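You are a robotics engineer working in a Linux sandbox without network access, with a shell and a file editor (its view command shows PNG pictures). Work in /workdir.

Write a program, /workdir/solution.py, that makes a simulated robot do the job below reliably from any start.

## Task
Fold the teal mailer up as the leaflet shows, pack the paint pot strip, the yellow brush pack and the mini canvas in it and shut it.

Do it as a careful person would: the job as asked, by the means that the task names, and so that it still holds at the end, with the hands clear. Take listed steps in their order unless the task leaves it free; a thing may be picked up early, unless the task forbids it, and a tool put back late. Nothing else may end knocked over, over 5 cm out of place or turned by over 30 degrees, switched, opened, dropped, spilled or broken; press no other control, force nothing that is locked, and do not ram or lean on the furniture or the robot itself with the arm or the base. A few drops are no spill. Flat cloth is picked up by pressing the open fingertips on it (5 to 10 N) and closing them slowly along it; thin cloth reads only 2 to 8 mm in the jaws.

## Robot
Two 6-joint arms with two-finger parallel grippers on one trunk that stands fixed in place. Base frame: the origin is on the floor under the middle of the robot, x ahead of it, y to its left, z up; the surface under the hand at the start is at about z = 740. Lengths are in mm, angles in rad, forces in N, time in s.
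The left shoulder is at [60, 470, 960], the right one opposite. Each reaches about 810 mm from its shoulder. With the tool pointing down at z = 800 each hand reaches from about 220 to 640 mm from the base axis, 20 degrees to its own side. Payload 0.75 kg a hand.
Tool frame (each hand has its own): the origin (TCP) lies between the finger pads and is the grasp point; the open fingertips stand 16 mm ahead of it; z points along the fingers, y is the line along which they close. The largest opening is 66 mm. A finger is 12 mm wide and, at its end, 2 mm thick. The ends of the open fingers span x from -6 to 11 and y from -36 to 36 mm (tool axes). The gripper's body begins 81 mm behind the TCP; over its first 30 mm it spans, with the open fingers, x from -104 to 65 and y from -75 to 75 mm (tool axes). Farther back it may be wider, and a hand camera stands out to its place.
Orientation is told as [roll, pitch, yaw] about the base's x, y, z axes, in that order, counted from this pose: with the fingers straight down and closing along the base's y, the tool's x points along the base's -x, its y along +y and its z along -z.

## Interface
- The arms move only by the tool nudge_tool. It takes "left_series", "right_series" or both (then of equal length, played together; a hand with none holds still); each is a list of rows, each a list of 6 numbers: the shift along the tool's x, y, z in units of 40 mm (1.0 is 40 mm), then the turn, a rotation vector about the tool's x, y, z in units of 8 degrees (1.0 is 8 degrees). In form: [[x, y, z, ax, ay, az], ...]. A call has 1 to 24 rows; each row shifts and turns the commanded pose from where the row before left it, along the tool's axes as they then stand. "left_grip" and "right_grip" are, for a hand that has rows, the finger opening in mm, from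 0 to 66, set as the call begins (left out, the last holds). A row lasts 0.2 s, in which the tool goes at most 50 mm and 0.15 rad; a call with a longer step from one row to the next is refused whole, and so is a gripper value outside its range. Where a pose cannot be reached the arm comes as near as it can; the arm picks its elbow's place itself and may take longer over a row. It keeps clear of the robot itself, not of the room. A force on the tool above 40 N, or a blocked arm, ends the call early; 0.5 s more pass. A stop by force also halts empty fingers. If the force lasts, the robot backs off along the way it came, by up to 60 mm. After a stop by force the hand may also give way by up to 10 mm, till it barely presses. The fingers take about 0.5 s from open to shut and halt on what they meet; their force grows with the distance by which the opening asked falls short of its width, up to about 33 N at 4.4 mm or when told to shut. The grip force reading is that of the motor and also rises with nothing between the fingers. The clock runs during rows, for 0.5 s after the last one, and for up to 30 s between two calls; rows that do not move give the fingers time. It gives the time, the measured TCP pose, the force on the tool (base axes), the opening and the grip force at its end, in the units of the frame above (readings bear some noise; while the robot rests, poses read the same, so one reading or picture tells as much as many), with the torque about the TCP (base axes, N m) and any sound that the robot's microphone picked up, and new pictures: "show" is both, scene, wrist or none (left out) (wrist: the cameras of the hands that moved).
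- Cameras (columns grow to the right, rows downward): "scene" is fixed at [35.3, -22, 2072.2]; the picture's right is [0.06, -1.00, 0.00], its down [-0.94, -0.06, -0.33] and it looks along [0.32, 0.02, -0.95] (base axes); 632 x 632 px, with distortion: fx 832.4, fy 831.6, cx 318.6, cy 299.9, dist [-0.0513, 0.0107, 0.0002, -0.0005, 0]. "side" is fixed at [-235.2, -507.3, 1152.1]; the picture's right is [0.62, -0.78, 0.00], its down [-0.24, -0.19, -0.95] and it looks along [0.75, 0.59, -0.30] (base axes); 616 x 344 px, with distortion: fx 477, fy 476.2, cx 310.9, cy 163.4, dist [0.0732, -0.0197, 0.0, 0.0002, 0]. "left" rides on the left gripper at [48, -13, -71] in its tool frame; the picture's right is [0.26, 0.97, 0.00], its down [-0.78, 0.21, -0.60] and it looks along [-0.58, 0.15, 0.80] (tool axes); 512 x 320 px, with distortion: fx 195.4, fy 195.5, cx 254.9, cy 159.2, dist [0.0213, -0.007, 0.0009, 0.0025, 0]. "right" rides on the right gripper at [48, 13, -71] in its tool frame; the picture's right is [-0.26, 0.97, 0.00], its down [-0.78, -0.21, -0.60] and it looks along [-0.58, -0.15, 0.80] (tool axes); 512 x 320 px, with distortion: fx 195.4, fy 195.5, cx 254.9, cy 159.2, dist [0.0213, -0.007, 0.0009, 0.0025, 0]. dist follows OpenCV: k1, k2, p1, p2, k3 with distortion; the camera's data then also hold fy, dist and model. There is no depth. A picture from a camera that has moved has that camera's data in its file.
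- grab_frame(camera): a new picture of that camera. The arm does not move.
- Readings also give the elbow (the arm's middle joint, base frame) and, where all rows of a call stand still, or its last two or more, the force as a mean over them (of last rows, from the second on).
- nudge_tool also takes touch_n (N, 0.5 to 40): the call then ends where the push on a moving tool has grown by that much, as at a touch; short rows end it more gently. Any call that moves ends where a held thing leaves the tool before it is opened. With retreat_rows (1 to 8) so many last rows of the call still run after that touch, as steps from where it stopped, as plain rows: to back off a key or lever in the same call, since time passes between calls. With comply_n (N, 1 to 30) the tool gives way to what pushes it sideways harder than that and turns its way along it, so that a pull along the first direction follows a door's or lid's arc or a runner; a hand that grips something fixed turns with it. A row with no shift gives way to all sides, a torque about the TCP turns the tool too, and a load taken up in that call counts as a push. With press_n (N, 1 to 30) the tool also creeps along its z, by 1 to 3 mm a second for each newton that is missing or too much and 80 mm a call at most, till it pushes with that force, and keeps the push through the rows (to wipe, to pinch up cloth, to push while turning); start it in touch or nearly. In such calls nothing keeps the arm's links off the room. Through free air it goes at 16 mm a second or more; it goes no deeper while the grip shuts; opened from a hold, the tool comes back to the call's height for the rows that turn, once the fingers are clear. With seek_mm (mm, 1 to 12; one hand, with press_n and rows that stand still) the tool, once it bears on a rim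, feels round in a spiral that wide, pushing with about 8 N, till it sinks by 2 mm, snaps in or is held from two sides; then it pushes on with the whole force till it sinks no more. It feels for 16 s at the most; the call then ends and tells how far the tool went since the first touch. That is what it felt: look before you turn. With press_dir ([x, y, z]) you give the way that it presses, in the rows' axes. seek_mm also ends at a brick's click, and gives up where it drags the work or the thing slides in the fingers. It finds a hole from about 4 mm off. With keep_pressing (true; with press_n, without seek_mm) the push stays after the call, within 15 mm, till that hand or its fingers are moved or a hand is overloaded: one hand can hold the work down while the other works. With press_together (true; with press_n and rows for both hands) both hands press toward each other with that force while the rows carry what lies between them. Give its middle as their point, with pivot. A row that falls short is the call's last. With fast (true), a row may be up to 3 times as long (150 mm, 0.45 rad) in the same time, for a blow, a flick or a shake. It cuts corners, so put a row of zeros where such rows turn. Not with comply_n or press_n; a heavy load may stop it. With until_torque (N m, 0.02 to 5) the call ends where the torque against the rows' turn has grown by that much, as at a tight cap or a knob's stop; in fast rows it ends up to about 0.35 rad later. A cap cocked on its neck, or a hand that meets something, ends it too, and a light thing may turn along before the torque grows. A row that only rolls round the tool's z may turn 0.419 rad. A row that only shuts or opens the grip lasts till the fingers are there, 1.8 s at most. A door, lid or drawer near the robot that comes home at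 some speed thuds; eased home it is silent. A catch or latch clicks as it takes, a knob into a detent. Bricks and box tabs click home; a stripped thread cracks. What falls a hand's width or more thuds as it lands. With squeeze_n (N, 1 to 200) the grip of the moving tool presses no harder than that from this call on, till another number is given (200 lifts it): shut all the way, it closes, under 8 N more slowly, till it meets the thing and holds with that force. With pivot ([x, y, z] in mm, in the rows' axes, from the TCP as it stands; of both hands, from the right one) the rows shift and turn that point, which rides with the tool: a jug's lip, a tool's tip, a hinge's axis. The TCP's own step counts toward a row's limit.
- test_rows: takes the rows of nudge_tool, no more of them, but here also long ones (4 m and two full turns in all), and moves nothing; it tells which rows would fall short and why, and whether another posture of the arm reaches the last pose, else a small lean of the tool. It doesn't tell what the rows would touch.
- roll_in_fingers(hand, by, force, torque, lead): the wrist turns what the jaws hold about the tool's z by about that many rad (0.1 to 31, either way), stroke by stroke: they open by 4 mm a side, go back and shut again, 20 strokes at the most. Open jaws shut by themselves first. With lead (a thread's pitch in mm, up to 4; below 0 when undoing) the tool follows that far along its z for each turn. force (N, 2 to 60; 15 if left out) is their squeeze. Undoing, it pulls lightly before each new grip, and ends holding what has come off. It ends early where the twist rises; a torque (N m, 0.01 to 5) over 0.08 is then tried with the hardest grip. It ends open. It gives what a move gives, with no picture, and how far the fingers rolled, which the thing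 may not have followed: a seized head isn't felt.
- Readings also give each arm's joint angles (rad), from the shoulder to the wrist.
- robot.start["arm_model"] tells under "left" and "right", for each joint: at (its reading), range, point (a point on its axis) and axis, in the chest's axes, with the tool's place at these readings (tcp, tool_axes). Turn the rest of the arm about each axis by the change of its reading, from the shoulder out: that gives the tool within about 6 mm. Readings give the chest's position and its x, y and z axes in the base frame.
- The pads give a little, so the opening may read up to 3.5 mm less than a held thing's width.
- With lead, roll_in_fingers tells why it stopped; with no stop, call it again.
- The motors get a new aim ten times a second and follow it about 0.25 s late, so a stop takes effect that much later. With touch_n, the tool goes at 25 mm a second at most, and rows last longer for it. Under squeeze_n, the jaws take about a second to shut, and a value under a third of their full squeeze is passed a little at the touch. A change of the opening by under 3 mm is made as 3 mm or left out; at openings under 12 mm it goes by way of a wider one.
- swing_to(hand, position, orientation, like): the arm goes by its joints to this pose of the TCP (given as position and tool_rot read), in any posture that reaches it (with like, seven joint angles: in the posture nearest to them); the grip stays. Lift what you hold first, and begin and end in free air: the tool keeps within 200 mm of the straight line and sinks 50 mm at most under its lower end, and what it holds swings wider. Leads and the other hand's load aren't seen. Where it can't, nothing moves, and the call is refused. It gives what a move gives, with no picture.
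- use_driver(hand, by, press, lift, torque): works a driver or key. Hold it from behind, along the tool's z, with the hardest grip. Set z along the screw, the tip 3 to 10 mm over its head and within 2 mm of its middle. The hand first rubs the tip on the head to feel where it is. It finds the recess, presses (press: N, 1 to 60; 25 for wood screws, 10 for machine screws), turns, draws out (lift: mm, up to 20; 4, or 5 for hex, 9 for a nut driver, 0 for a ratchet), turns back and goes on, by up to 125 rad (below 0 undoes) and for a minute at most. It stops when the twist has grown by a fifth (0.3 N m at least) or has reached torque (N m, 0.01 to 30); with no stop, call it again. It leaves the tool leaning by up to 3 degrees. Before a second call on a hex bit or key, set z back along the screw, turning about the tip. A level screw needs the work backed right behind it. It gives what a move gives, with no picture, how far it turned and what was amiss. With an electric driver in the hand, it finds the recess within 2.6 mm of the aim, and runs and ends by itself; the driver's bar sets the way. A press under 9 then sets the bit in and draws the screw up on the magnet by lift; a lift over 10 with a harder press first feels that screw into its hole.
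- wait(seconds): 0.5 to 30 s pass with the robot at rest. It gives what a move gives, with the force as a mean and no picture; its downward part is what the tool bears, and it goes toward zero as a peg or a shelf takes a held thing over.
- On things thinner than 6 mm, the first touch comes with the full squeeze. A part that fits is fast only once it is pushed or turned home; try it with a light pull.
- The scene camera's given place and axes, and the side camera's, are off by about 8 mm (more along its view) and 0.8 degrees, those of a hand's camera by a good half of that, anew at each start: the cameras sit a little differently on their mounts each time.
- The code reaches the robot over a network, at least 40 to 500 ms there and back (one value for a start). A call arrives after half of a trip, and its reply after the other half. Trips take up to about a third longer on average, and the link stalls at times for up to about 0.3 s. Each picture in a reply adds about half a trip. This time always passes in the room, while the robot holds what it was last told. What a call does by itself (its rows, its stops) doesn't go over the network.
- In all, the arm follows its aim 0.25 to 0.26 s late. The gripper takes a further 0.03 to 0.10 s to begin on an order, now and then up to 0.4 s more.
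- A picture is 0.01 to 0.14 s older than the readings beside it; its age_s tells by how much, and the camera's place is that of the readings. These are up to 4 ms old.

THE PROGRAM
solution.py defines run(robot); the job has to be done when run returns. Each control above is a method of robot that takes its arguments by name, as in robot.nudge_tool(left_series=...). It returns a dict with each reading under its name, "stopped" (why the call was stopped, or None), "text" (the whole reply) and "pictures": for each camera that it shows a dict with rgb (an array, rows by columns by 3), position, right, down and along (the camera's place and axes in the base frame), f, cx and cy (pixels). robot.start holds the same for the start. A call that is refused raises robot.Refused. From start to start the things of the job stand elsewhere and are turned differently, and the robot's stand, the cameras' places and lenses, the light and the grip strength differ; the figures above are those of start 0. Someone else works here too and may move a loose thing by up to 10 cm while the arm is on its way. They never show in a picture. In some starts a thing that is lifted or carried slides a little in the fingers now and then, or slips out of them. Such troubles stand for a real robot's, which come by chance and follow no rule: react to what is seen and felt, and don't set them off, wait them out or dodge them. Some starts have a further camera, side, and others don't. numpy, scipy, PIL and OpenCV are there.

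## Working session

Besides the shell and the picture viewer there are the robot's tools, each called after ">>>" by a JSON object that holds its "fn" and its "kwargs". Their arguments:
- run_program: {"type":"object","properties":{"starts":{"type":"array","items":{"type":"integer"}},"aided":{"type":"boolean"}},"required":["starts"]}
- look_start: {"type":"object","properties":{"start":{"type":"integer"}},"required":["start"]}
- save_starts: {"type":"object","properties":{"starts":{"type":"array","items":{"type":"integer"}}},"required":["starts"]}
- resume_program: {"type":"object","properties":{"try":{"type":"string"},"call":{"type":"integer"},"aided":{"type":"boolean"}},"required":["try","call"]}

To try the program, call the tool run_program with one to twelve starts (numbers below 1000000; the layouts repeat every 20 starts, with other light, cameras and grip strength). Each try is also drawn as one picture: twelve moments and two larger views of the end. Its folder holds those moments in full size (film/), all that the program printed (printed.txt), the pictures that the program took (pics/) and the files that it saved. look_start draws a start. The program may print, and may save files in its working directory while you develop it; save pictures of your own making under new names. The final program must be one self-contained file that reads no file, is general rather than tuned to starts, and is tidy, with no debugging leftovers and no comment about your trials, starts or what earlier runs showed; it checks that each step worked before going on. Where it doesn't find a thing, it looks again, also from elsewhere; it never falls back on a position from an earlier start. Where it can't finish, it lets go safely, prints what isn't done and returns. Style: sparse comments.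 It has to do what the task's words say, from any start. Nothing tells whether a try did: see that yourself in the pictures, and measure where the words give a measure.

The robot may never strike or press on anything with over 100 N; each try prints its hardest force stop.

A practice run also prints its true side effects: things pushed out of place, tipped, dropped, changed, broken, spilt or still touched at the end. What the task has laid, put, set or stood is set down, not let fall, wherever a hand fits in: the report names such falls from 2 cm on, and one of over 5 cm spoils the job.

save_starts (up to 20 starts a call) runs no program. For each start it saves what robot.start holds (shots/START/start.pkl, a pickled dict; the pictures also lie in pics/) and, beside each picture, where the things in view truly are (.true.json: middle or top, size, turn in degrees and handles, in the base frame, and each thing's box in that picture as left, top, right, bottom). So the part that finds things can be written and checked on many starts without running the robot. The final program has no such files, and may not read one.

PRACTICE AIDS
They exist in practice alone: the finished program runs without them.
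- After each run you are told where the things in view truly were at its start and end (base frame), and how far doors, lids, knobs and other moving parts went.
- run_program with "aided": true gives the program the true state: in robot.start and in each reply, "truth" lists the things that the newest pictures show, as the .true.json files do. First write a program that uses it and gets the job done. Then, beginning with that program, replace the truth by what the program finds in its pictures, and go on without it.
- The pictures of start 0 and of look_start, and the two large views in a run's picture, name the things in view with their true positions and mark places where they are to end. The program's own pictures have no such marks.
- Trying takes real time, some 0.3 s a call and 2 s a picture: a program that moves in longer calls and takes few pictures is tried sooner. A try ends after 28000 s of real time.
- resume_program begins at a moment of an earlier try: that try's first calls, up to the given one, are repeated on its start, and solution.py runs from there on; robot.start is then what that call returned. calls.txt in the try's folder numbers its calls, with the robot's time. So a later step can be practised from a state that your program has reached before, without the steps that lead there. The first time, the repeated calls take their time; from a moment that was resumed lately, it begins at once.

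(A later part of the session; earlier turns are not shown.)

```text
truly, at the start (base frame, mm): teal mailer middle [338.0, 100.0, 741.0], turned -114.0 degrees; paint pot strip middle [580.0, 298.0, 749.0], turned 110.0 degrees; teal mailer inside top [342.0, 98.0, 743.0], turned -114.0 degrees; yellow brush pack middle [451.0, -267.0, 748.0], turned -103.0 degrees; mini canvas middle [258.0, -238.0, 748.0], turned 177.0 degrees; teal mailer front wall middle [255.0, 137.0, 741.0], turned to 0.0 degrees (shut 90.0, open 0.0); teal mailer back wall middle [421.0, 62.0, 741.0], turned to -0.0 degrees (shut 90.0, open 0.0); teal mailer left outer wall middle [393.0, 221.0, 741.0], turned to 0.0 degrees (shut 90.0, open 0.0); teal mailer left front ear middle [309.0, 253.0, 741.0], turned to -0.0 degrees (shut 90.0, open 0.0); teal mailer left wall top middle [406.0, 251.0, 741.0], turned to 0.0 degrees (shut 90.0, open 0.0); teal mailer left back ear middle [472.0, 179.0, 741.0], turned to 0.0 degrees (shut 90.0, open 0.0); teal mailer right inner wall middle [256.0, -81.0, 741.0], turned to 0.0 degrees (shut 90.0, open 0.0); teal mailer right outer wall middle [283.0, -22.0, 741.0], turned to 0.0 degrees (shut 90.0, open 0.0); teal mailer right wall top middle [270.0, -51.0, 741.0], turned to 0.0 degrees (shut 90.0, open 0.0); teal mailer right front ear middle [204.0, 21.0, 741.0], turned to -0.0 degrees (shut 90.0, open 0.0); teal mailer left inner wall middle [420.0, 280.0, 741.0], turned to 0.0 degrees (shut 90.0, open 0.0)
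truly, at the end (base frame, mm): teal mailer middle [408.0, 10.0, 741.0], turned -92.0 degrees; paint pot strip middle [437.0, 8.0, 752.0], turned 88.0 degrees; teal mailer inside top [412.0, 10.0, 743.0], turned -92.0 degrees; yellow brush pack middle [395.0, 6.0, 751.0], turned -92.0 degrees; mini canvas middle [409.0, 9.0, 769.0], turned 88.0 degrees; teal mailer right wall top middle [405.0, -90.0, 801.0], turned to 80.6 degrees (shut 90.0, open 0.0); teal mailer left wall top middle [410.0, 111.0, 801.0], turned to 80.7 degrees (shut 90.0, open 0.0); teal mailer left front ear middle [376.0, 111.0, 770.0], turned to 89.5 degrees (shut 90.0, open 0.0); teal mailer right front ear middle [371.0, -89.0, 770.0], turned to 89.5 degrees (shut 90.0, open 0.0); teal mailer right outer wall middle [405.0, -93.0, 771.0], turned to 89.6 degrees (shut 90.0, open 0.0); teal mailer left outer wall middle [411.0, 114.0, 771.0], turned to 89.6 degrees (shut 90.0, open 0.0); teal mailer right inner wall middle [405.0, -86.0, 773.0], turned to 98.6 degrees (shut 90.0, open 0.0); teal mailer left inner wall middle [410.0, 107.0, 773.0], turned to 98.5 degrees (shut 90.0, open 0.0); teal mailer right lid wing middle [405.0, -80.0, 776.0], turned to 93.7 degrees (shut 90.0, open 0.0); teal mailer left lid wing middle [410.0, 101.0, 776.0], turned to 93.9 degrees (shut 90.0, open 0.0); teal mailer right back ear middle [439.0, -91.0, 769.0], turned to 89.6 degrees (shut 90.0, open 0.0)
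truly, parts that move: teal mailer front wall turns from 90 (shut) to 0 (open) degrees: 0 at the start, 0 to 159.8 on the way, 89.2 at the end; teal mailer back wall turns from 90 (shut) to 0 (open) degrees: -0 at the start, -0.1 to 162.2 on the way, 91.2 at the end; teal mailer left outer wall turns from 90 (shut) to 0 (open) degrees: 0 at the start, 0 to 90.4 on the way, 89.6 at the end; teal mailer left front ear turns from 90 (shut) to 0 (open) degrees: -0 at the start, -70.9 to 156 on the way, 89.5 at the end; teal mailer left wall top turns from 90 (shut) to 0 (open) degrees: 0 at the start, -0.5 to 99.5 on the way, 80.7 at the end; teal mailer left back ear turns from 90 (shut) to 0 (open) degrees: 0 at the start, -78.2 to 149.5 on the way, 89.6 at the end; teal mailer right inner wall turns from 90 (shut) to 0 (open) degrees: 0 at the start, 0 to 111.3 on the way, 98.6 at the end; teal mailer right outer wall turns from 90 (shut) to 0 (open) degrees: 0 at the start, 0 to 90.4 on the way, 89.6 at the end
Trouble with making room at the yellow brush pack: the yellow brush pack is not where it was

start 238: the program ran to its end; ended at 1138 s after 585 calls; force stops 0; side effects: none; picture: runs/102_start238/film.png
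truly, at the start (base frame, mm): teal mailer middle [296.0, -3.0, 741.0], turned -87.0 degrees; paint pot strip middle [330.0, 306.0, 749.0], turned 127.0 degrees; teal mailer inside top [300.0, -3.0, 743.0], turned -87.0 degrees; yellow brush pack middle [543.0, -291.0, 748.0], turned 88.0 degrees; mini canvas middle [455.0, -252.0, 748.0], turned -152.0 degrees; teal mailer left outer wall middle [288.0, 130.0, 741.0], turned to 0.0 degrees (shut 90.0, open 0.0); teal mailer left front ear middle [199.0, 119.0, 741.0], turned to -0.0 degrees (shut 90.0, open 0.0); teal mailer left wall top middle [286.0, 162.0, 741.0], turned to 0.0 degrees (shut 90.0, open 0.0); teal mailer front wall middle [205.0, -9.0, 741.0], turned to 0.0 degrees (shut 90.0, open 0.0); teal mailer left back ear middle [378.0, 129.0, 741.0], turned to 0.0 degrees (shut 90.0, open 0.0); teal mailer back wall middle [387.0, 2.0, 741.0], turned to -0.0 degrees (shut 90.0, open 0.0); teal mailer right wall top middle [306.0, -169.0, 741.0], turned to 0.0 degrees (shut 90.0, open 0.0); teal mailer right inner wall middle [308.0, -201.0, 741.0], turned to 0.0 degrees (shut 90.0, open 0.0); teal mailer right outer wall middle [304.0, -136.0, 741.0], turned to 0.0 degrees (shut 90.0, open 0.0); teal mailer left inner wall middle [284.0, 195.0, 741.0], turned to 0.0 degrees (shut 90.0, open 0.0); teal mailer right back ear middle [393.0, -125.0, 741.0], turned to 0.0 degrees (shut 90.0, open 0.0)
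truly, at the end (base frame, mm): teal mailer middle [427.0, 14.0, 741.0], turned -92.0 degrees; paint pot strip middle [455.0, 13.0, 752.0], turned 88.0 degrees; teal mailer inside top [431.0, 14.0, 743.0], turned -92.0 degrees; yellow brush pack middle [414.0, 13.0, 751.0], turned 88.0 degrees; mini canvas middle [428.0, 13.0, 769.0], turned -92.0 degrees; teal mailer left wall top middle [430.0, 114.0, 801.0], turned to 80.8 degrees (shut 90.0, open 0.0); teal mailer left front ear middle [396.0, 115.0, 770.0], turned to 89.5 degrees (shut 90.0, open 0.0); teal mailer right wall top middle [424.0, -86.0, 801.0], turned to 80.7 degrees (shut 90.0, open 0.0); teal mailer left outer wall middle [430.0, 117.0, 771.0], turned to 89.6 degrees (shut 90.0, open 0.0); teal mailer left inner wall middle [430.0, 110.0, 773.0], turned to 98.4 degrees (shut 90.0, open 0.0); teal mailer right front ear middle [389.0, -85.0, 770.0], turned to 89.5 degrees (shut 90.0, open 0.0); teal mailer left lid wing middle [430.0, 105.0, 776.0], turned to 90.8 degrees (shut 90.0, open 0.0); teal mailer right outer wall middle [423.0, -90.0, 771.0], turned to 89.6 degrees (shut 90.0, open 0.0); teal mailer right inner wall middle [424.0, -83.0, 773.0], turned to 98.5 degrees (shut 90.0, open 0.0); teal mailer right lid wing middle [424.0, -77.0, 776.0], turned to 93.9 degrees (shut 90.0, open 0.0); teal mailer left back ear middle [464.0, 113.0, 769.0], turned to 89.6 degrees (shut 90.0, open 0.0)
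truly, parts that move: teal mailer left outer wall turns from 90 (shut) to 0 (open) degrees: 0 at the start, 0 to 90.4 on the way, 89.6 at the end; teal mailer left front ear turns from 90 (shut) to 0 (open) degrees: -0 at the start, -70.5 to 152.8 on the way, 89.5 at the end; teal mailer left wall top turns from 90 (shut) to 0 (open) degrees: 0 at the start, -0.1 to 99.6 on the way, 80.8 at the end; teal mailer front wall turns from 90 (shut) to 0 (open) degrees: 0 at the start, 0 to 160.6 on the way, 89.2 at the end; teal mailer left back ear turns from 90 (shut) to 0 (open) degrees: 0 at the start, -78.8 to 151.4 on the way, 89.6 at the end; teal mailer back wall turns from 90 (shut) to 0 (open) degrees: -0 at the start, -0.1 to 162.5 on the way, 91.2 at the end; teal mailer right wall top turns from 90 (shut) to 0 (open) degrees: 0 at the start, -0.2 to 99.6 on the way, 80.7 at the end; teal mailer right inner wall turns from 90 (shut) to 0 (open) degrees: 0 at the start, 0 to 109.4 on the way, 98.5 at the end

start 239: the program ran to its end; ended at 1434 s after 666 calls; force stops 0; side effects: none; picture: runs/102_start239/film.png
truly, at the start (base frame, mm): teal mailer middle [342.0, -56.0, 741.0], turned -74.0 degrees; paint pot strip middle [468.0, 399.0, 749.0], turned -19.0 degrees; teal mailer inside top [346.0, -55.0, 743.0], turned -74.0 degrees; yellow brush pack middle [644.0, -223.0, 748.0], turned 118.0 degrees; mini canvas middle [286.0, -345.0, 748.0], turned 155.0 degrees; teal mailer right wall top middle [389.0, -215.0, 741.0], turned to 0.0 degrees (shut 90.0, open 0.0); teal mailer right outer wall middle [380.0, -183.0, 741.0], turned to 0.0 degrees (shut 90.0, open 0.0); teal mailer right inner wall middle [398.0,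 -246.0, 741.0], turned to 0.0 degrees (shut 90.0, open 0.0); teal mailer right front ear middle [292.0, -203.0, 741.0], turned to -0.0 degrees (shut 90.0, open 0.0); teal mailer left wall top middle [296.0, 103.0, 741.0], turned to 0.0 degrees (shut 90.0, open 0.0); teal mailer left outer wall middle [305.0, 72.0, 741.0], turned to 0.0 degrees (shut 90.0, open 0.0); teal mailer left back ear middle [392.0, 92.0, 741.0], turned to 0.0 degrees (shut 90.0, open 0.0); teal mailer left inner wall middle [286.0, 134.0, 741.0], turned to 0.0 degrees (shut 90.0, open 0.0); teal mailer right back ear middle [464.0, -153.0, 741.0], turned to 0.0 degrees (shut 90.0, open 0.0); teal mailer left front ear middle [220.0, 41.0, 741.0], turned to -0.0 degrees (shut 90.0, open 0.0); teal mailer front wall middle [255.0, -81.0, 741.0], turned to 0.0 degrees (shut 90.0, open 0.0)
truly, at the end (base frame, mm): teal mailer middle [431.0, 14.0, 741.0], turned -96.0 degrees; paint pot strip middle [458.0, 12.0, 752.0], turned -96.0 degrees; teal mailer inside top [435.0, 13.0, 743.0], turned -96.0 degrees; yellow brush pack middle [418.0, 14.0, 751.0], turned 84.0 degrees; mini canvas middle [432.0, 16.0, 769.0], turned 85.0 degrees; teal mailer right wall top middle [420.0, -86.0, 801.0], turned to 80.3 degrees (shut 90.0, open 0.0); teal mailer left wall top middle [441.0, 113.0, 801.0], turned to 80.9 degrees (shut 90.0, open 0.0); teal mailer left front ear middle [407.0, 117.0, 770.0], turned to 89.5 degrees (shut 90.0, open 0.0); teal mailer right outer wall middle [420.0, -89.0, 771.0], turned to 89.6 degrees (shut 90.0, open 0.0); teal mailer right front ear middle [386.0, -82.0, 770.0], turned to 89.5 degrees (shut 90.0, open 0.0); teal mailer left outer wall middle [442.0, 117.0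, 771.0], turned to 89.6 degrees (shut 90.0, open 0.0); teal mailer right inner wall middle [421.0, -82.0, 773.0], turned to 98.9 degrees (shut 90.0, open 0.0); teal mailer left inner wall middle [441.0, 110.0, 773.0], turned to 98.3 degrees (shut 90.0, open 0.0); teal mailer right lid wing middle [421.0, -77.0, 776.0], turned to 91.4 degrees (shut 90.0, open 0.0); teal mailer left lid wing middle [440.0, 105.0, 776.0], turned to 92.0 degrees (shut 90.0, open 0.0); teal mailer right back ear middle [454.0, -89.0, 769.0], turned to 89.6 degrees (shut 90.0, open 0.0)
truly, parts that move: teal mailer right wall top turns from 90 (shut) to 0 (open) degrees: 0 at the start, -0.2 to 99.6 on the way, 80.3 at the end; teal mailer right outer wall turns from 90 (shut) to 0 (open) degrees: 0 at the start, 0 to 90.4 on the way, 89.6 at the end; teal mailer right inner wall turns from 90 (shut) to 0 (open) degrees: 0 at the start, 0 to 111.8 on the way, 98.9 at the end; teal mailer right front ear turns from 90 (shut) to 0 (open) degrees: -0 at the start, -72.5 to 153.8 on the way, 89.5 at the end; teal mailer left wall top turns from 90 (shut) to 0 (open) degrees: 0 at the start, -0.1 to 99.5 on the way, 80.9 at the end; teal mailer left outer wall turns from 90 (shut) to 0 (open) degrees: 0 at the start, 0 to 90.4 on the way, 89.6 at the end; teal mailer left back ear turns from 90 (shut) to 0 (open) degrees: 0 at the start, -77.6 to 153 on the way, 89.6 at the end; teal mailer left inner wall turns from 90 (shut) to 0 (open) degrees: 0 at the start, 0 to 112.4 on the way, 98.3 at the end
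Trouble with packing the paint pot strip: the paint pot strip is not where it was
```

```bash
cd /workdir; cat > dev/ends.py <<'E'
import cv2,numpy as np,glob,sys,json
def teal_box(im,s):
    f=im.astype(float); t=((f[...,1]-f[...,2])/(f[...,1]+f[...,2]+20)>0.15).astype(np.uint8)
    t=cv2.morphologyEx(t,cv2.MORPH_CLOSE,np.ones((7,7))); n,lab,st,c=cv2.connectedComponentsWithStats(t)
    k=1+st[1:,4].argmax(); return cv2.getRectSubPix(im,(s,s),tuple(map(float,c[k])))
g=lambda im: np.uint8(255*(im/255.)**0.65)
cells=[]
for run in sys.argv[1:]:
    fs=sorted(glob.glob(f'runs/{run}/pics/*.png'),key=lambda f:int(f.split('/')[-1].split('_')[0]))
    last=lambda c: cv2.imread([f for f in fs if c in f.split('/')[-1]][-1])
    ims=[cv2.resize(teal_box(last('scene'),190),(250,250),interpolation=cv2.INTER_CUBIC),cv2.resize(teal_box(last('left'),130),(250,250),interpolation=cv2.INTER_CUBIC)]
    im=g(np.hstack(ims)); cv2.putText(im,run[-3:],(4,18),0,0.6,(255,255,255),2); cells.append(im)
cells+=[cells[0]*0]*(-len(cells)%3)
cv2.imwrite('tmp/v.png',np.vstack([np.hstack(cells[i:i+3]) for i in range(0,len(cells),3)]))
E
python3 dev/ends.py 102_start220 102_start23{0..9}; cat runs/102_start2*/printed.txt
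```

```text
Trouble with packing the paint pot strip: the paint pot strip is not where it was
Trouble with packing the paint pot strip: stopped in row 4 (left hand): the held thing left the tool; the commanded pose is now the measured one
Trouble with making room at the yellow brush pack: the yellow brush pack is not where it was
Trouble with packing the paint pot strip: the paint pot strip is not where it was
```

View /workdir/tmp/v.png

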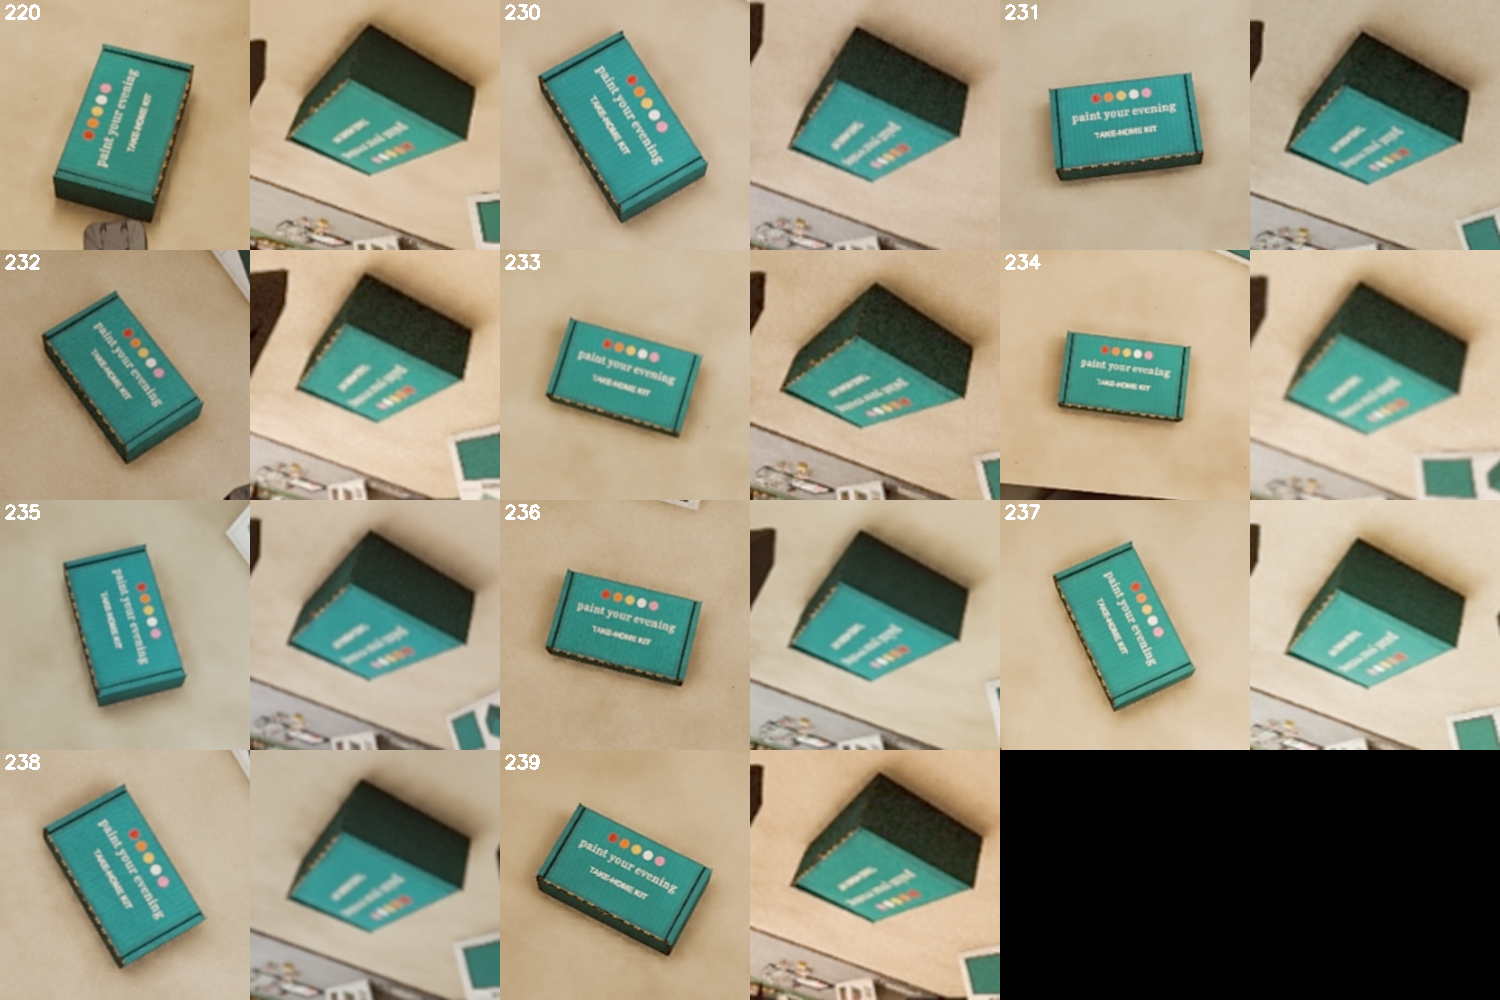

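View /workdir/runs/102_start233/film.png

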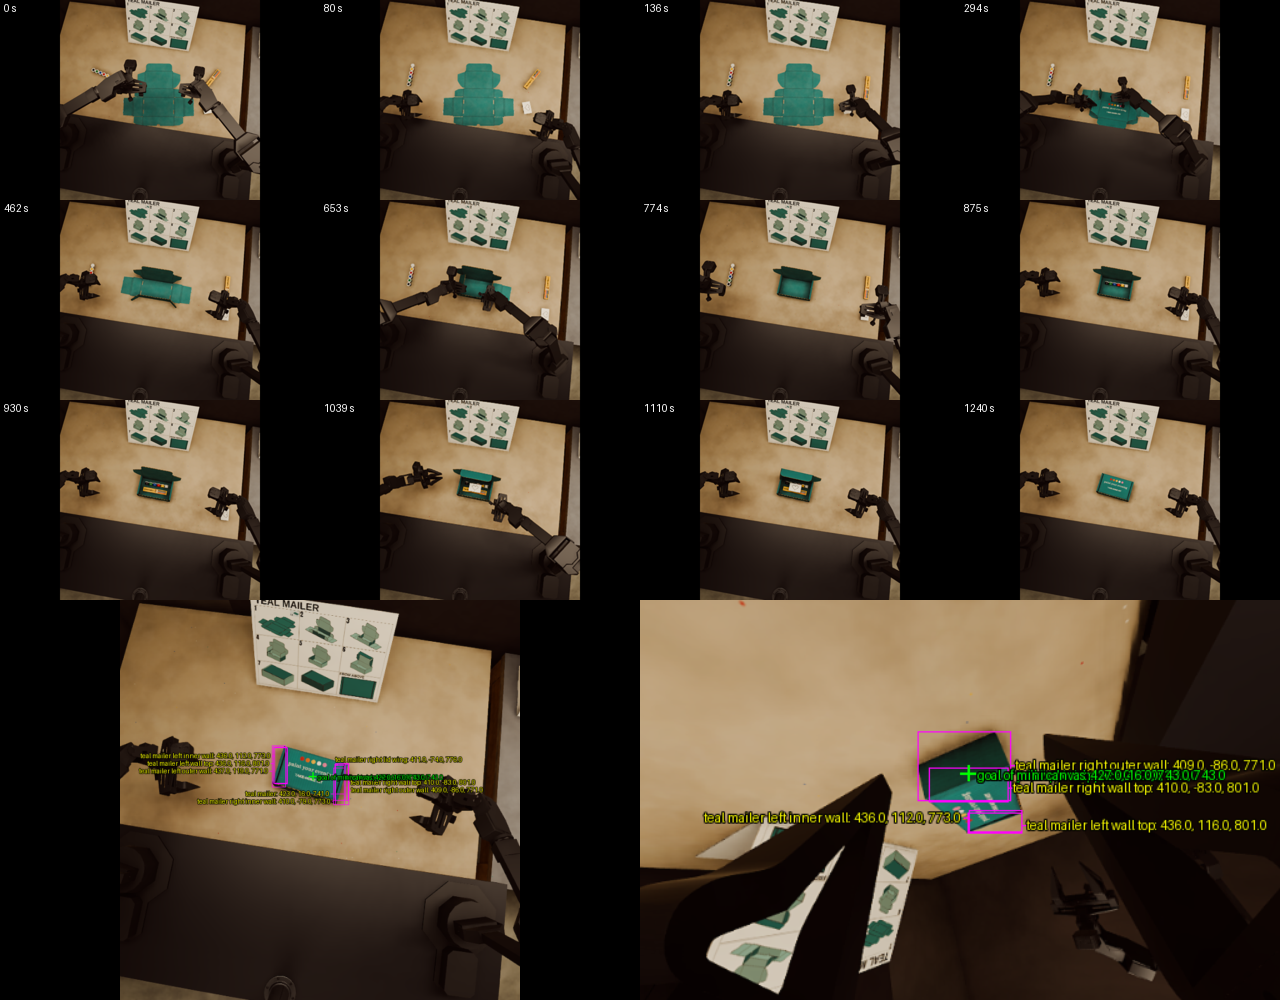

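```bash
cd /workdir; cmp solution.py old/solution_102.py && echo same; head -16 solution.py; grep -n "#" solution.py | head -20; grep -n "open(\|truth\|pickle\|print(" solution.py; diff old/solution_094.py solution.py
```

```text
same
"""Folds the teal mailer, packs the paint pot strip, the brush pack and the canvas in it, and shuts it.

Lengths are in mm, forces in N and crease angles in degrees. In the mailer's frame u runs from the front wall
to the lid, v to the left and z up from the table.
"""
import itertools
import re
from contextlib import suppress
from functools import partial

import cv2
import numpy as np
from scipy.optimize import least_squares, minimize
from scipy.spatial import KDTree
from scipy.spatial.transform import Rotation

333:                    arm.lost = True  # it goes on pressing as hard as it can
809:SURE_FALLEN = {**BREAK_EVEN, CANVAS: 0.8}  # the strip's white rings look much like a canvas
1938:            print('Trouble with %s: %s' % (what, trouble))
1965:        print('Gave up: %s. Not done: %s.' % (trouble, ', '.join(s[0] for s in job.steps() if s[0] not in job.done)))
1177c1177
<     def sweep(self, arm, path, stops, push=0.0, most=16, step=5, gain=0.4, before=0.0):
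---
>     def sweep(self, arm, path, stops, push=0.0, most=16, step=5, gain=0.4, before=0.0, check=None):
1180a1181,1182
>             if check:
>                 check(first)
1751a1754,1757
>     def __init__(self, robot):
>         super().__init__(robot)
>         self.creased, self.lid_aims = [], [-1, -4, -1, 2]
> 
1791a1798,1806
>         self.creased.append(name)
> 
>     def wing_set(self, arm):
>         """A wing in shadow reads too flat, so one that has been swept right over twice need only stand off the lid."""
>         name = arm.name + ' lid wing'
>         if self.angles[name] < (80 if self.creased.count(name) < 2 else 12):
>             return False
>         self.angles[name] = max(self.angles[name], 88)
>         return True
1795c1810
<         arm = self.left
---
>         arm, aim = self.left, self.lid_aims[0]
1799c1814
<             return (p + vec(np.interp(t, [0, 60], [-1, 5]), 0, 3), hand(arm, 0, np.interp(t, [0, 70], [45, 30]), 0),
---
>             return (p + vec(np.interp(t, [0, 60], [aim, 5]), 0, 3), hand(arm, 0, np.interp(t, [0, 70], [45, 30]), 0),
1801a1817,1826
>         def on_edge(t):
>             u, _, z = self.tips(arm)
>             if t < 30 and np.hypot(u - 61.5, z - 60) < 112.5:
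>                 raise Failed('the fingertip has slipped off its edge')
> 
>         if self.angles['lid'] < 15 and self.astray(BOX_PLACE, 60, 25):
>             self.clasp(self.right, v=28, z=30, lean=8)
>             self.unclasp(self.right)
>             return
>         self.lid_aims = np.roll(self.lid_aims, -1)
1808c1833,1834
<         self.sweep(arm, path, [begin] + [t for t in (12, 26, 45, 65, 84) if t > begin + 4], 3, most=6, step=4)
---
>         stops = [begin] + [t for t in (12, 26, 45, 65, 84) if t > begin + 4]
>         self.sweep(arm, path, stops, 3, most=6, step=4, check=on_edge)
1890,1891c1916
<             yield ('the %s wing of the lid' % arm.name, partial(self.crease_wing, arm),
<                    lambda arm=arm: a[arm.name + ' lid wing'] > 80)
---
>             yield 'the %s wing of the lid' % arm.name, partial(self.crease_wing, arm), partial(self.wing_set, arm)
```

>>> {"fn": "run_program", "kwargs": {"starts": [240,241,242,243,244,245,246,247,248,249]}}

```text
start 240: the program ran to its end; ended at 1270 s after 655 calls; force stops 0; side effects: none; picture: runs/103_start240/film.png
truly, at the start (base frame, mm): teal mailer middle [363.0, 41.0, 741.0], turned -96.0 degrees; paint pot strip middle [504.0, 285.0, 749.0], turned -47.0 degrees; teal mailer inside top [367.0, 40.0, 743.0], turned -96.0 degrees; yellow brush pack middle [616.0, -268.0, 748.0], turned -93.0 degrees; mini canvas middle [518.0, -208.0, 748.0], turned -7.0 degrees; teal mailer left front ear middle [288.0, 177.0, 741.0], turned to -0.0 degrees (shut 90.0, open 0.0); teal mailer left outer wall middle [378.0, 173.0, 741.0], turned to 0.0 degrees (shut 90.0, open 0.0); teal mailer left wall top middle [382.0, 205.0, 741.0], turned to 0.0 degrees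 (shut 90.0, open 0.0); teal mailer left inner wall middle [386.0, 237.0, 741.0], turned to 0.0 degrees (shut 90.0, open 0.0); teal mailer front wall middle [273.0, 51.0, 741.0], turned to 0.0 degrees (shut 90.0, open 0.0); teal mailer right inner wall middle [341.0, -156.0, 741.0], turned to 0.0 degrees (shut 90.0, open 0.0); teal mailer right wall top middle [345.0, -124.0, 741.0], turned to 0.0 degrees (shut 90.0, open 0.0); teal mailer left back ear middle [467.0, 157.0, 741.0], turned to 0.0 degrees (shut 90.0, open 0.0); teal mailer right outer wall middle [348.0, -92.0, 741.0], turned to 0.0 degrees (shut 90.0, open 0.0); teal mailer right front ear middle [260.0, -76.0, 741.0], turned to -0.0 degrees (shut 90.0, open 0.0); teal mailer back wall middle [454.0, 30.0, 741.0], turned to -0.0 degrees (shut 90.0, open 0.0)
truly, at the end (base frame, mm): teal mailer middle [421.0, 10.0, 741.0], turned -93.0 degrees; paint pot strip middle [447.0, 8.0, 752.0], turned -94.0 degrees; teal mailer inside top [425.0, 9.0, 743.0], turned -93.0 degrees; yellow brush pack middle [407.0, 9.0, 751.0], turned -93.0 degrees; mini canvas middle [422.0, 11.0, 769.0], turned -93.0 degrees; teal mailer right wall top middle [416.0, -90.0, 801.0], turned to 80.8 degrees (shut 90.0, open 0.0); teal mailer left wall top middle [426.0, 110.0, 801.0], turned to 81.2 degrees (shut 90.0, open 0.0); teal mailer left front ear middle [392.0, 111.0, 770.0], turned to 89.5 degrees (shut 90.0, open 0.0); teal mailer right front ear middle [381.0, -89.0, 770.0], turned to 89.5 degrees (shut 90.0, open 0.0); teal mailer right outer wall middle [415.0, -94.0, 771.0], turned to 89.6 degrees (shut 90.0, open 0.0); teal mailer left outer wall middle [427.0, 113.0, 771.0], turned to 89.6 degrees (shut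 90.0, open 0.0); teal mailer right inner wall middle [416.0, -87.0, 773.0], turned to 98.4 degrees (shut 90.0, open 0.0); teal mailer left inner wall middle [426.0, 106.0, 773.0], turned to 98.0 degrees (shut 90.0, open 0.0); teal mailer right lid wing middle [416.0, -81.0, 776.0], turned to 92.9 degrees (shut 90.0, open 0.0); teal mailer left lid wing middle [426.0, 101.0, 776.0], turned to 92.3 degrees (shut 90.0, open 0.0); teal mailer right back ear middle [449.0, -92.0, 769.0], turned to 89.6 degrees (shut 90.0, open 0.0)
truly, parts that move: teal mailer left front ear turns from 90 (shut) to 0 (open) degrees: -0 at the start, -76.7 to 151 on the way, 89.5 at the end; teal mailer left outer wall turns from 90 (shut) to 0 (open) degrees: 0 at the start, 0 to 90.4 on the way, 89.6 at the end; teal mailer left wall top turns from 90 (shut) to 0 (open) degrees: 0 at the start, -0.2 to 99.3 on the way, 81.2 at the end; teal mailer left inner wall turns from 90 (shut) to 0 (open) degrees: 0 at the start, 0 to 107.3 on the way, 98 at the end; teal mailer front wall turns from 90 (shut) to 0 (open) degrees: 0 at the start, 0 to 162 on the way, 89.3 at the end; teal mailer right inner wall turns from 90 (shut) to 0 (open) degrees: 0 at the start, 0 to 110.9 on the way, 98.4 at the end; teal mailer right wall top turns from 90 (shut) to 0 (open) degrees: 0 at the start, -0.2 to 99.6 on the way, 80.8 at the end; teal mailer left back ear turns from 90 (shut) to 0 (open) degrees: 0 at the start, -78 to 152.1 on the way, 89.6 at the end

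start 241: the program ran to its end; ended at 1187 s after 630 calls; force stops 0; side effects: none; picture: runs/103_start241/film.png
truly, at the start (base frame, mm): teal mailer middle [275.0, -28.0, 741.0], turned -89.0 degrees; paint pot strip middle [431.0, 335.0, 749.0], turned 106.0 degrees; teal mailer inside top [279.0, -28.0, 743.0], turned -89.0 degrees; yellow brush pack middle [459.0, -357.0, 748.0], turned -81.0 degrees; mini canvas middle [427.0, -202.0, 748.0], turned 117.0 degrees; teal mailer right lid wing middle [459.0, -138.0, 741.0], turned to 0.0 degrees (shut 90.0, open 0.0); teal mailer right back ear middle [367.0, -154.0, 741.0], turned to 0.0 degrees (shut 90.0, open 0.0); teal mailer right inner wall middle [279.0, -227.0, 741.0], turned to 0.0 degrees (shut 90.0, open 0.0); teal mailer right wall top middle [278.0, -194.0, 741.0], turned to 0.0 degrees (shut 90.0, open 0.0); teal mailer left outer wall middle [272.0, 104.0, 741.0], turned to 0.0 degrees (shut 90.0, open 0.0); teal mailer left wall top middle [271.0, 137.0, 741.0], turned to 0.0 degrees (shut 90.0, open 0.0); teal mailer left back ear middle [362.0, 101.0, 741.0], turned to 0.0 degrees (shut 90.0, open 0.0); teal mailer right outer wall middle [278.0, -161.0, 741.0], turned to 0.0 degrees (shut 90.0, open 0.0); teal mailer left inner wall middle [270.0, 170.0, 741.0], turned to 0.0 degrees (shut 90.0, open 0.0); teal mailer left front ear middle [182.0, 97.0, 741.0], turned to -0.0 degrees (shut 90.0, open 0.0); teal mailer back wall middle [366.0, -26.0, 741.0], turned to -0.0 degrees (shut 90.0, open 0.0)
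truly, at the end (base frame, mm): teal mailer middle [426.0, 6.0, 741.0], turned -92.0 degrees; paint pot strip middle [455.0, 5.0, 752.0], turned 89.0 degrees; teal mailer inside top [430.0, 6.0, 743.0], turned -92.0 degrees; yellow brush pack middle [415.0, 7.0, 751.0], turned -93.0 degrees; mini canvas middle [430.0, 8.0, 769.0], turned 88.0 degrees; teal mailer left wall top middle [430.0, 106.0, 801.0], turned to 80.8 degrees (shut 90.0, open 0.0); teal mailer right wall top middle [423.0, -94.0, 801.0], turned to 80.2 degrees (shut 90.0, open 0.0); teal mailer left front ear middle [396.0, 107.0, 770.0], turned to 89.5 degrees (shut 90.0, open 0.0); teal mailer left outer wall middle [430.0, 109.0, 771.0], turned to 89.6 degrees (shut 90.0, open 0.0); teal mailer right front ear middle [388.0, -93.0, 770.0], turned to 89.5 degrees (shut 90.0, open 0.0); teal mailer right outer wall middle [422.0, -98.0, 771.0], turned to 89.6 degrees (shut 90.0, open 0.0); teal mailer left inner wall middle [430.0, 102.0, 773.0], turned to 98.5 degrees (shut 90.0, open 0.0); teal mailer left lid wing middle [430.0, 96.0, 776.0], turned to 93.9 degrees (shut 90.0, open 0.0); teal mailer right inner wall middle [423.0, -90.0, 773.0], turned to 99.0 degrees (shut 90.0, open 0.0); teal mailer right lid wing middle [423.0, -86.0, 776.0], turned to 90.0 degrees (shut 90.0, open 0.0); teal mailer left back ear middle [464.0, 105.0, 769.0], turned to 89.6 degrees (shut 90.0, open 0.0)
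truly, parts that move: teal mailer right lid wing turns from 90 (shut) to 0 (open) degrees: 0 at the start, 0 to 155.8 on the way, 90 at the end; teal mailer right back ear turns from 90 (shut) to 0 (open) degrees: 0 at the start, -76.6 to 149 on the way, 89.6 at the end; teal mailer right inner wall turns from 90 (shut) to 0 (open) degrees: 0 at the start, 0 to 112.1 on the way, 99 at the end; teal mailer right wall top turns from 90 (shut) to 0 (open) degrees: 0 at the start, -0.2 to 99.6 on the way, 80.2 at the end; teal mailer left outer wall turns from 90 (shut) to 0 (open) degrees: 0 at the start, 0 to 90.4 on the way, 89.6 at the end; teal mailer left wall top turns from 90 (shut) to 0 (open) degrees: 0 at the start, -0.2 to 99.3 on the way, 80.8 at the end; teal mailer left back ear turns from 90 (shut) to 0 (open) degrees: 0 at the start, -76.6 to 154.3 on the way, 89.6 at the end; teal mailer right outer wall turns from 90 (shut) to 0 (open) degrees: 0 at the start, 0 to 90.4 on the way, 89.6 at the end

start 242: the program ran to its end; ended at 1217 s after 648 calls; force stops 0; side effects: none; picture: runs/103_start242/film.png
truly, at the start (base frame, mm): teal mailer middle [328.0, 112.0, 741.0], turned -57.0 degrees; paint pot strip middle [494.0, 516.0, 749.0], turned -46.0 degrees; teal mailer inside top [331.0, 114.0, 743.0], turned -57.0 degrees; yellow brush pack middle [499.0, -298.0, 748.0], turned -10.0 degrees; mini canvas middle [484.0, -188.0, 748.0], turned -170.0 degrees; teal mailer right front ear middle [323.0, -44.0, 741.0], turned to -0.0 degrees (shut 90.0, open 0.0); teal mailer right wall top middle [419.0, -27.0, 741.0], turned to 0.0 degrees (shut 90.0, open 0.0); teal mailer right outer wall middle [401.0, 1.0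, 741.0], turned to 0.0 degrees (shut 90.0, open 0.0); teal mailer right inner wall middle [437.0, -54.0, 741.0], turned to 0.0 degrees (shut 90.0, open 0.0); teal mailer left back ear middle [333.0, 268.0, 741.0], turned to 0.0 degrees (shut 90.0, open 0.0); teal mailer left lid wing middle [417.0, 307.0, 741.0], turned to 0.0 degrees (shut 90.0, open 0.0); teal mailer front wall middle [252.0, 62.0, 741.0], turned to 0.0 degrees (shut 90.0, open 0.0); teal mailer right back ear middle [473.0, 55.0, 741.0], turned to 0.0 degrees (shut 90.0, open 0.0); teal mailer back wall middle [404.0, 162.0, 741.0], turned to -0.0 degrees (shut 90.0, open 0.0); teal mailer left outer wall middle [255.0, 223.0, 741.0], turned to 0.0 degrees (shut 90.0, open 0.0); teal mailer lid middle [479.0, 211.0, 741.0], turned to -0.0 degrees (shut 90.0, open 0.0)
truly, at the end (base frame, mm): teal mailer middle [411.0, 22.0, 741.0], turned -93.0 degrees; paint pot strip middle [439.0, 23.0, 752.0], turned -93.0 degrees; teal mailer inside top [415.0, 22.0, 743.0], turned -93.0 degrees; yellow brush pack middle [402.0, 28.0, 751.0], turned -93.0 degrees; mini canvas middle [419.0, 24.0, 769.0], turned -93.0 degrees; teal mailer left wall top middle [416.0, 122.0, 801.0], turned to 81.2 degrees (shut 90.0, open 0.0); teal mailer right wall top middle [405.0, -78.0, 801.0], turned to 80.4 degrees (shut 90.0, open 0.0); teal mailer left front ear middle [382.0, 124.0, 770.0], turned to 89.5 degrees (shut 90.0, open 0.0); teal mailer left outer wall middle [417.0, 126.0, 771.0], turned to 89.6 degrees (shut 90.0, open 0.0); teal mailer right front ear middle [370.0, -76.0, 770.0], turned to 89.5 degrees (shut 90.0, open 0.0); teal mailer right outer wall middle [405.0, -81.0, 771.0], turned to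 89.6 degrees (shut 90.0, open 0.0); teal mailer left inner wall middle [416.0, 119.0, 773.0], turned to 98.1 degrees (shut 90.0, open 0.0); teal mailer left lid wing middle [416.0, 114.0, 776.0], turned to 91.9 degrees (shut 90.0, open 0.0); teal mailer right inner wall middle [405.0, -74.0, 773.0], turned to 98.8 degrees (shut 90.0, open 0.0); teal mailer right lid wing middle [405.0, -70.0, 776.0], turned to 89.3 degrees (shut 90.0, open 0.0); teal mailer right back ear middle [438.0, -79.0, 769.0], turned to 89.6 degrees (shut 90.0, open 0.0)
truly, parts that move: teal mailer right front ear turns from 90 (shut) to 0 (open) degrees: -0 at the start, -70.5 to 156.3 on the way, 89.5 at the end; teal mailer right wall top turns from 90 (shut) to 0 (open) degrees: 0 at the start, -0.2 to 99.7 on the way, 80.4 at the end; teal mailer right outer wall turns from 90 (shut) to 0 (open) degrees: 0 at the start, 0 to 90.4 on the way, 89.6 at the end; teal mailer right inner wall turns from 90 (shut) to 0 (open) degrees: 0 at the start, 0 to 112.2 on the way, 98.8 at the end; teal mailer left back ear turns from 90 (shut) to 0 (open) degrees: 0 at the start, -77.2 to 151.4 on the way, 89.6 at the end; teal mailer left lid wing turns from 90 (shut) to 0 (open) degrees: 0 at the start, -29 to 158.9 on the way, 91.9 at the end; teal mailer front wall turns from 90 (shut) to 0 (open) degrees: 0 at the start, 0 to 159.9 on the way, 89.1 at the end; teal mailer right back ear turns from 90 (shut) to 0 (open) degrees: 0 at the start, -77.2 to 148.8 on the way, 89.6 at the end

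start 243: the program ran to its end; ended at 1366 s after 636 calls; force stops 0; side effects: none; picture: runs/103_start243/film.png
truly, at the start (base frame, mm): teal mailer middle [266.0, 21.0, 741.0], turned -76.0 degrees; paint pot strip middle [469.0, 351.0, 749.0], turned -97.0 degrees; teal mailer inside top [270.0, 22.0, 743.0], turned -76.0 degrees; yellow brush pack middle [486.0, -291.0, 748.0], turned 137.0 degrees; mini canvas middle [326.0, -336.0, 748.0], turned -29.0 degrees; teal mailer back wall middle [354.0, 42.0, 741.0], turned to -0.0 degrees (shut 90.0, open 0.0); teal mailer left outer wall middle [234.0, 150.0, 741.0], turned to 0.0 degrees (shut 90.0, open 0.0); teal mailer right inner wall middle [313.0, -172.0, 741.0], turned to 0.0 degrees (shut 90.0, open 0.0); teal mailer left back ear middle [323.0, 166.0, 741.0], turned to 0.0 degrees (shut 90.0, open 0.0); teal mailer right wall top middle [305.0, -140.0, 741.0], turned to 0.0 degrees (shut 90.0, open 0.0); teal mailer front wall middle [178.0, -1.0, 741.0], turned to 0.0 degrees (shut 90.0, open 0.0); teal mailer left wall top middle [226.0, 182.0, 741.0], turned to 0.0 degrees (shut 90.0, open 0.0); teal mailer right outer wall middle [297.0, -108.0, 741.0], turned to 0.0 degrees (shut 90.0, open 0.0); teal mailer right back ear middle [383.0, -81.0, 741.0], turned to 0.0 degrees (shut 90.0, open 0.0); teal mailer left inner wall middle [219.0, 213.0, 741.0], turned to 0.0 degrees (shut 90.0, open 0.0); teal mailer lid middle [441.0, 64.0, 741.0], turned to -0.0 degrees (shut 90.0, open 0.0)
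truly, at the end (base frame, mm): teal mailer middle [412.0, 9.0, 741.0], turned -93.0 degrees; paint pot strip middle [438.0, 9.0, 752.0], turned -94.0 degrees; teal mailer inside top [416.0, 9.0, 743.0], turned -93.0 degrees; yellow brush pack middle [399.0, 10.0, 751.0], turned 87.0 degrees; mini canvas middle [415.0, 11.0, 769.0], turned -94.0 degrees; teal mailer right wall top middle [406.0, -91.0, 801.0], turned to 80.5 degrees (shut 90.0, open 0.0); teal mailer left wall top middle [417.0, 109.0, 801.0], turned to 80.7 degrees (shut 90.0, open 0.0); teal mailer right front ear middle [372.0, -89.0, 770.0], turned to 89.5 degrees (shut 90.0, open 0.0); teal mailer right outer wall middle [406.0, -94.0, 771.0], turned to 89.6 degrees (shut 90.0, open 0.0); teal mailer left outer wall middle [417.0, 113.0, 771.0], turned to 89.6 degrees (shut 90.0, open 0.0); teal mailer left inner wall middle [417.0, 106.0, 773.0], turned to 98.5 degrees (shut 90.0, open 0.0); teal mailer right inner wall middle [406.0, -87.0, 773.0], turned to 98.7 degrees (shut 90.0, open 0.0); teal mailer left lid wing middle [417.0, 101.0, 776.0], turned to 90.3 degrees (shut 90.0, open 0.0); teal mailer right lid wing middle [407.0, -81.0, 776.0], turned to 94.0 degrees (shut 90.0, open 0.0); teal mailer right back ear middle [440.0, -92.0, 769.0], turned to 89.6 degrees (shut 90.0, open 0.0); teal mailer left back ear middle [451.0, 108.0, 769.0], turned to 89.6 degrees (shut 90.0, open 0.0)
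truly, parts that move: teal mailer back wall turns from 90 (shut) to 0 (open) degrees: -0 at the start, -0.1 to 161.9 on the way, 90.7 at the end; teal mailer left outer wall turns from 90 (shut) to 0 (open) degrees: 0 at the start, 0 to 90.4 on the way, 89.6 at the end; teal mailer right inner wall turns from 90 (shut) to 0 (open) degrees: 0 at the start, 0 to 109.5 on the way, 98.7 at the end; teal mailer left back ear turns from 90 (shut) to 0 (open) degrees: 0 at the start, -77.3 to 149.9 on the way, 89.6 at the end; teal mailer right wall top turns from 90 (shut) to 0 (open) degrees: 0 at the start, -0.2 to 99.7 on the way, 80.5 at the end; teal mailer front wall turns from 90 (shut) to 0 (open) degrees: 0 at the start, 0 to 159.7 on the way, 89.3 at the end; teal mailer left wall top turns from 90 (shut) to 0 (open) degrees: 0 at the start, -0.2 to 99.6 on the way, 80.7 at the end; teal mailer right outer wall turns from 90 (shut) to 0 (open) degrees: 0 at the start, 0 to 90.4 on the way, 89.6 at the end
Trouble with packing the paint pot strip: the paint pot strip is not where it was

start 244: the program ran to its end; ended at 1226 s after 614 calls; force stops 0; side effects: none; picture: runs/103_start244/film.png
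truly, at the start (base frame, mm): teal mailer middle [328.0, 43.0, 741.0], turned -63.0 degrees; paint pot strip middle [355.0, 326.0, 749.0], turned -169.0 degrees; teal mailer inside top [332.0, 45.0, 743.0], turned -63.0 degrees; yellow brush pack middle [410.0, -327.0, 748.0], turned 97.0 degrees; mini canvas middle [550.0, -226.0, 748.0], turned 8.0 degrees; teal mailer left back ear middle [351.0, 197.0, 741.0], turned to 0.0 degrees (shut 90.0, open 0.0); teal mailer left outer wall middle [268.0, 162.0, 741.0], turned to 0.0 degrees (shut 90.0, open 0.0); teal mailer back wall middle [409.0, 84.0, 741.0], turned to -0.0 degrees (shut 90.0, open 0.0); teal mailer left wall top middle [253.0, 191.0, 741.0], turned to 0.0 degrees (shut 90.0, open 0.0); teal mailer left inner wall middle [238.0, 220.0, 741.0], turned to 0.0 degrees (shut 90.0, open 0.0); teal mailer left front ear middle [191.0, 116.0, 741.0], turned to -0.0 degrees (shut 90.0, open 0.0); teal mailer left lid wing middle [439.0, 227.0, 741.0], turned to 0.0 degrees (shut 90.0, open 0.0); teal mailer front wall middle [247.0, 2.0, 741.0], turned to 0.0 degrees (shut 90.0, open 0.0); teal mailer lid middle [489.0, 125.0, 741.0], turned to -0.0 degrees (shut 90.0, open 0.0); teal mailer right inner wall middle [418.0, -134.0, 741.0], turned to 0.0 degrees (shut 90.0, open 0.0); teal mailer right front ear middle [306.0, -111.0, 741.0], turned to -0.0 degrees (shut 90.0, open 0.0)
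truly, at the end (base frame, mm): teal mailer middle [413.0, 4.0, 741.0], turned -94.0 degrees; paint pot strip middle [438.0, 2.0, 752.0], turned -93.0 degrees; teal mailer inside top [417.0, 4.0, 743.0], turned -94.0 degrees; yellow brush pack middle [401.0, 5.0, 751.0], turned 86.0 degrees; mini canvas middle [417.0, 5.0, 769.0], turned -94.0 degrees; teal mailer left wall top middle [419.0, 104.0, 801.0], turned to 80.8 degrees (shut 90.0, open 0.0); teal mailer right wall top middle [406.0, -96.0, 801.0], turned to 80.9 degrees (shut 90.0, open 0.0); teal mailer left front ear middle [385.0, 106.0, 770.0], turned to 89.5 degrees (shut 90.0, open 0.0); teal mailer right front ear middle [372.0, -94.0, 770.0], turned to 89.5 degrees (shut 90.0, open 0.0); teal mailer left outer wall middle [419.0, 107.0, 771.0], turned to 89.6 degrees (shut 90.0, open 0.0); teal mailer right outer wall middle [406.0, -99.0, 771.0], turned to 89.6 degrees (shut 90.0, open 0.0); teal mailer left inner wall middle [419.0, 100.0, 773.0], turned to 98.5 degrees (shut 90.0, open 0.0); teal mailer right inner wall middle [406.0, -92.0, 773.0], turned to 98.3 degrees (shut 90.0, open 0.0); teal mailer left lid wing middle [418.0, 94.0, 776.0], turned to 93.0 degrees (shut 90.0, open 0.0); teal mailer right lid wing middle [407.0, -86.0, 776.0], turned to 94.0 degrees (shut 90.0, open 0.0); teal mailer right back ear middle [440.0, -98.0, 769.0], turned to 89.6 degrees (shut 90.0, open 0.0)
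truly, parts that move: teal mailer left back ear turns from 90 (shut) to 0 (open) degrees: 0 at the start, -76.4 to 150.9 on the way, 89.6 at the end; teal mailer left outer wall turns from 90 (shut) to 0 (open) degrees: 0 at the start, 0 to 90.4 on the way, 89.6 at the end; teal mailer back wall turns from 90 (shut) to 0 (open) degrees: -0 at the start, -0.1 to 161.8 on the way, 91.3 at the end; teal mailer left wall top turns from 90 (shut) to 0 (open) degrees: 0 at the start, -0.2 to 99.1 on the way, 80.8 at the end; teal mailer left inner wall turns from 90 (shut) to 0 (open) degrees: 0 at the start, 0 to 110.3 on the way, 98.5 at the end; teal mailer left front ear turns from 90 (shut) to 0 (open) degrees: -0 at the start, -69.4 to 151.5 on the way, 89.5 at the end; teal mailer left lid wing turns from 90 (shut) to 0 (open) degrees: 0 at the start, -27.5 to 160.7 on the way, 93 at the end; teal mailer front wall turns from 90 (shut) to 0 (open) degrees: 0 at the start, 0 to 159.8 on the way, 89.1 at the end

start 245: the program ran to its end; ended at 1226 s after 631 calls; force stops 0; side effects: none; picture: runs/103_start245/film.png
truly, at the start (base frame, mm): teal mailer middle [328.0, 46.0, 741.0], turned -78.0 degrees; paint pot strip middle [654.0, 281.0, 749.0], turned -146.0 degrees; teal mailer inside top [332.0, 47.0, 743.0], turned -78.0 degrees; yellow brush pack middle [612.0, -151.0, 748.0], turned -59.0 degrees; mini canvas middle [430.0, -272.0, 748.0], turned -96.0 degrees; teal mailer left outer wall middle [300.0, 176.0, 741.0], turned to 0.0 degrees (shut 90.0, open 0.0); teal mailer left back ear middle [389.0, 190.0, 741.0], turned to 0.0 degrees (shut 90.0, open 0.0); teal mailer back wall middle [417.0, 66.0, 741.0],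 turned to -0.0 degrees (shut 90.0, open 0.0); teal mailer left wall top middle [293.0, 208.0, 741.0], turned to 0.0 degrees (shut 90.0, open 0.0); teal mailer left front ear middle [213.0, 151.0, 741.0], turned to -0.0 degrees (shut 90.0, open 0.0); teal mailer front wall middle [240.0, 27.0, 741.0], turned to 0.0 degrees (shut 90.0, open 0.0); teal mailer left inner wall middle [286.0, 240.0, 741.0], turned to 0.0 degrees (shut 90.0, open 0.0); teal mailer left lid wing middle [481.0, 197.0, 741.0], turned to 0.0 degrees (shut 90.0, open 0.0); teal mailer lid middle [505.0, 85.0, 741.0], turned to -0.0 degrees (shut 90.0, open 0.0); teal mailer right inner wall middle [371.0, -147.0, 741.0], turned to 0.0 degrees (shut 90.0, open 0.0); teal mailer right wall top middle [364.0, -116.0, 741.0], turned to 0.0 degrees (shut 90.0, open 0.0)
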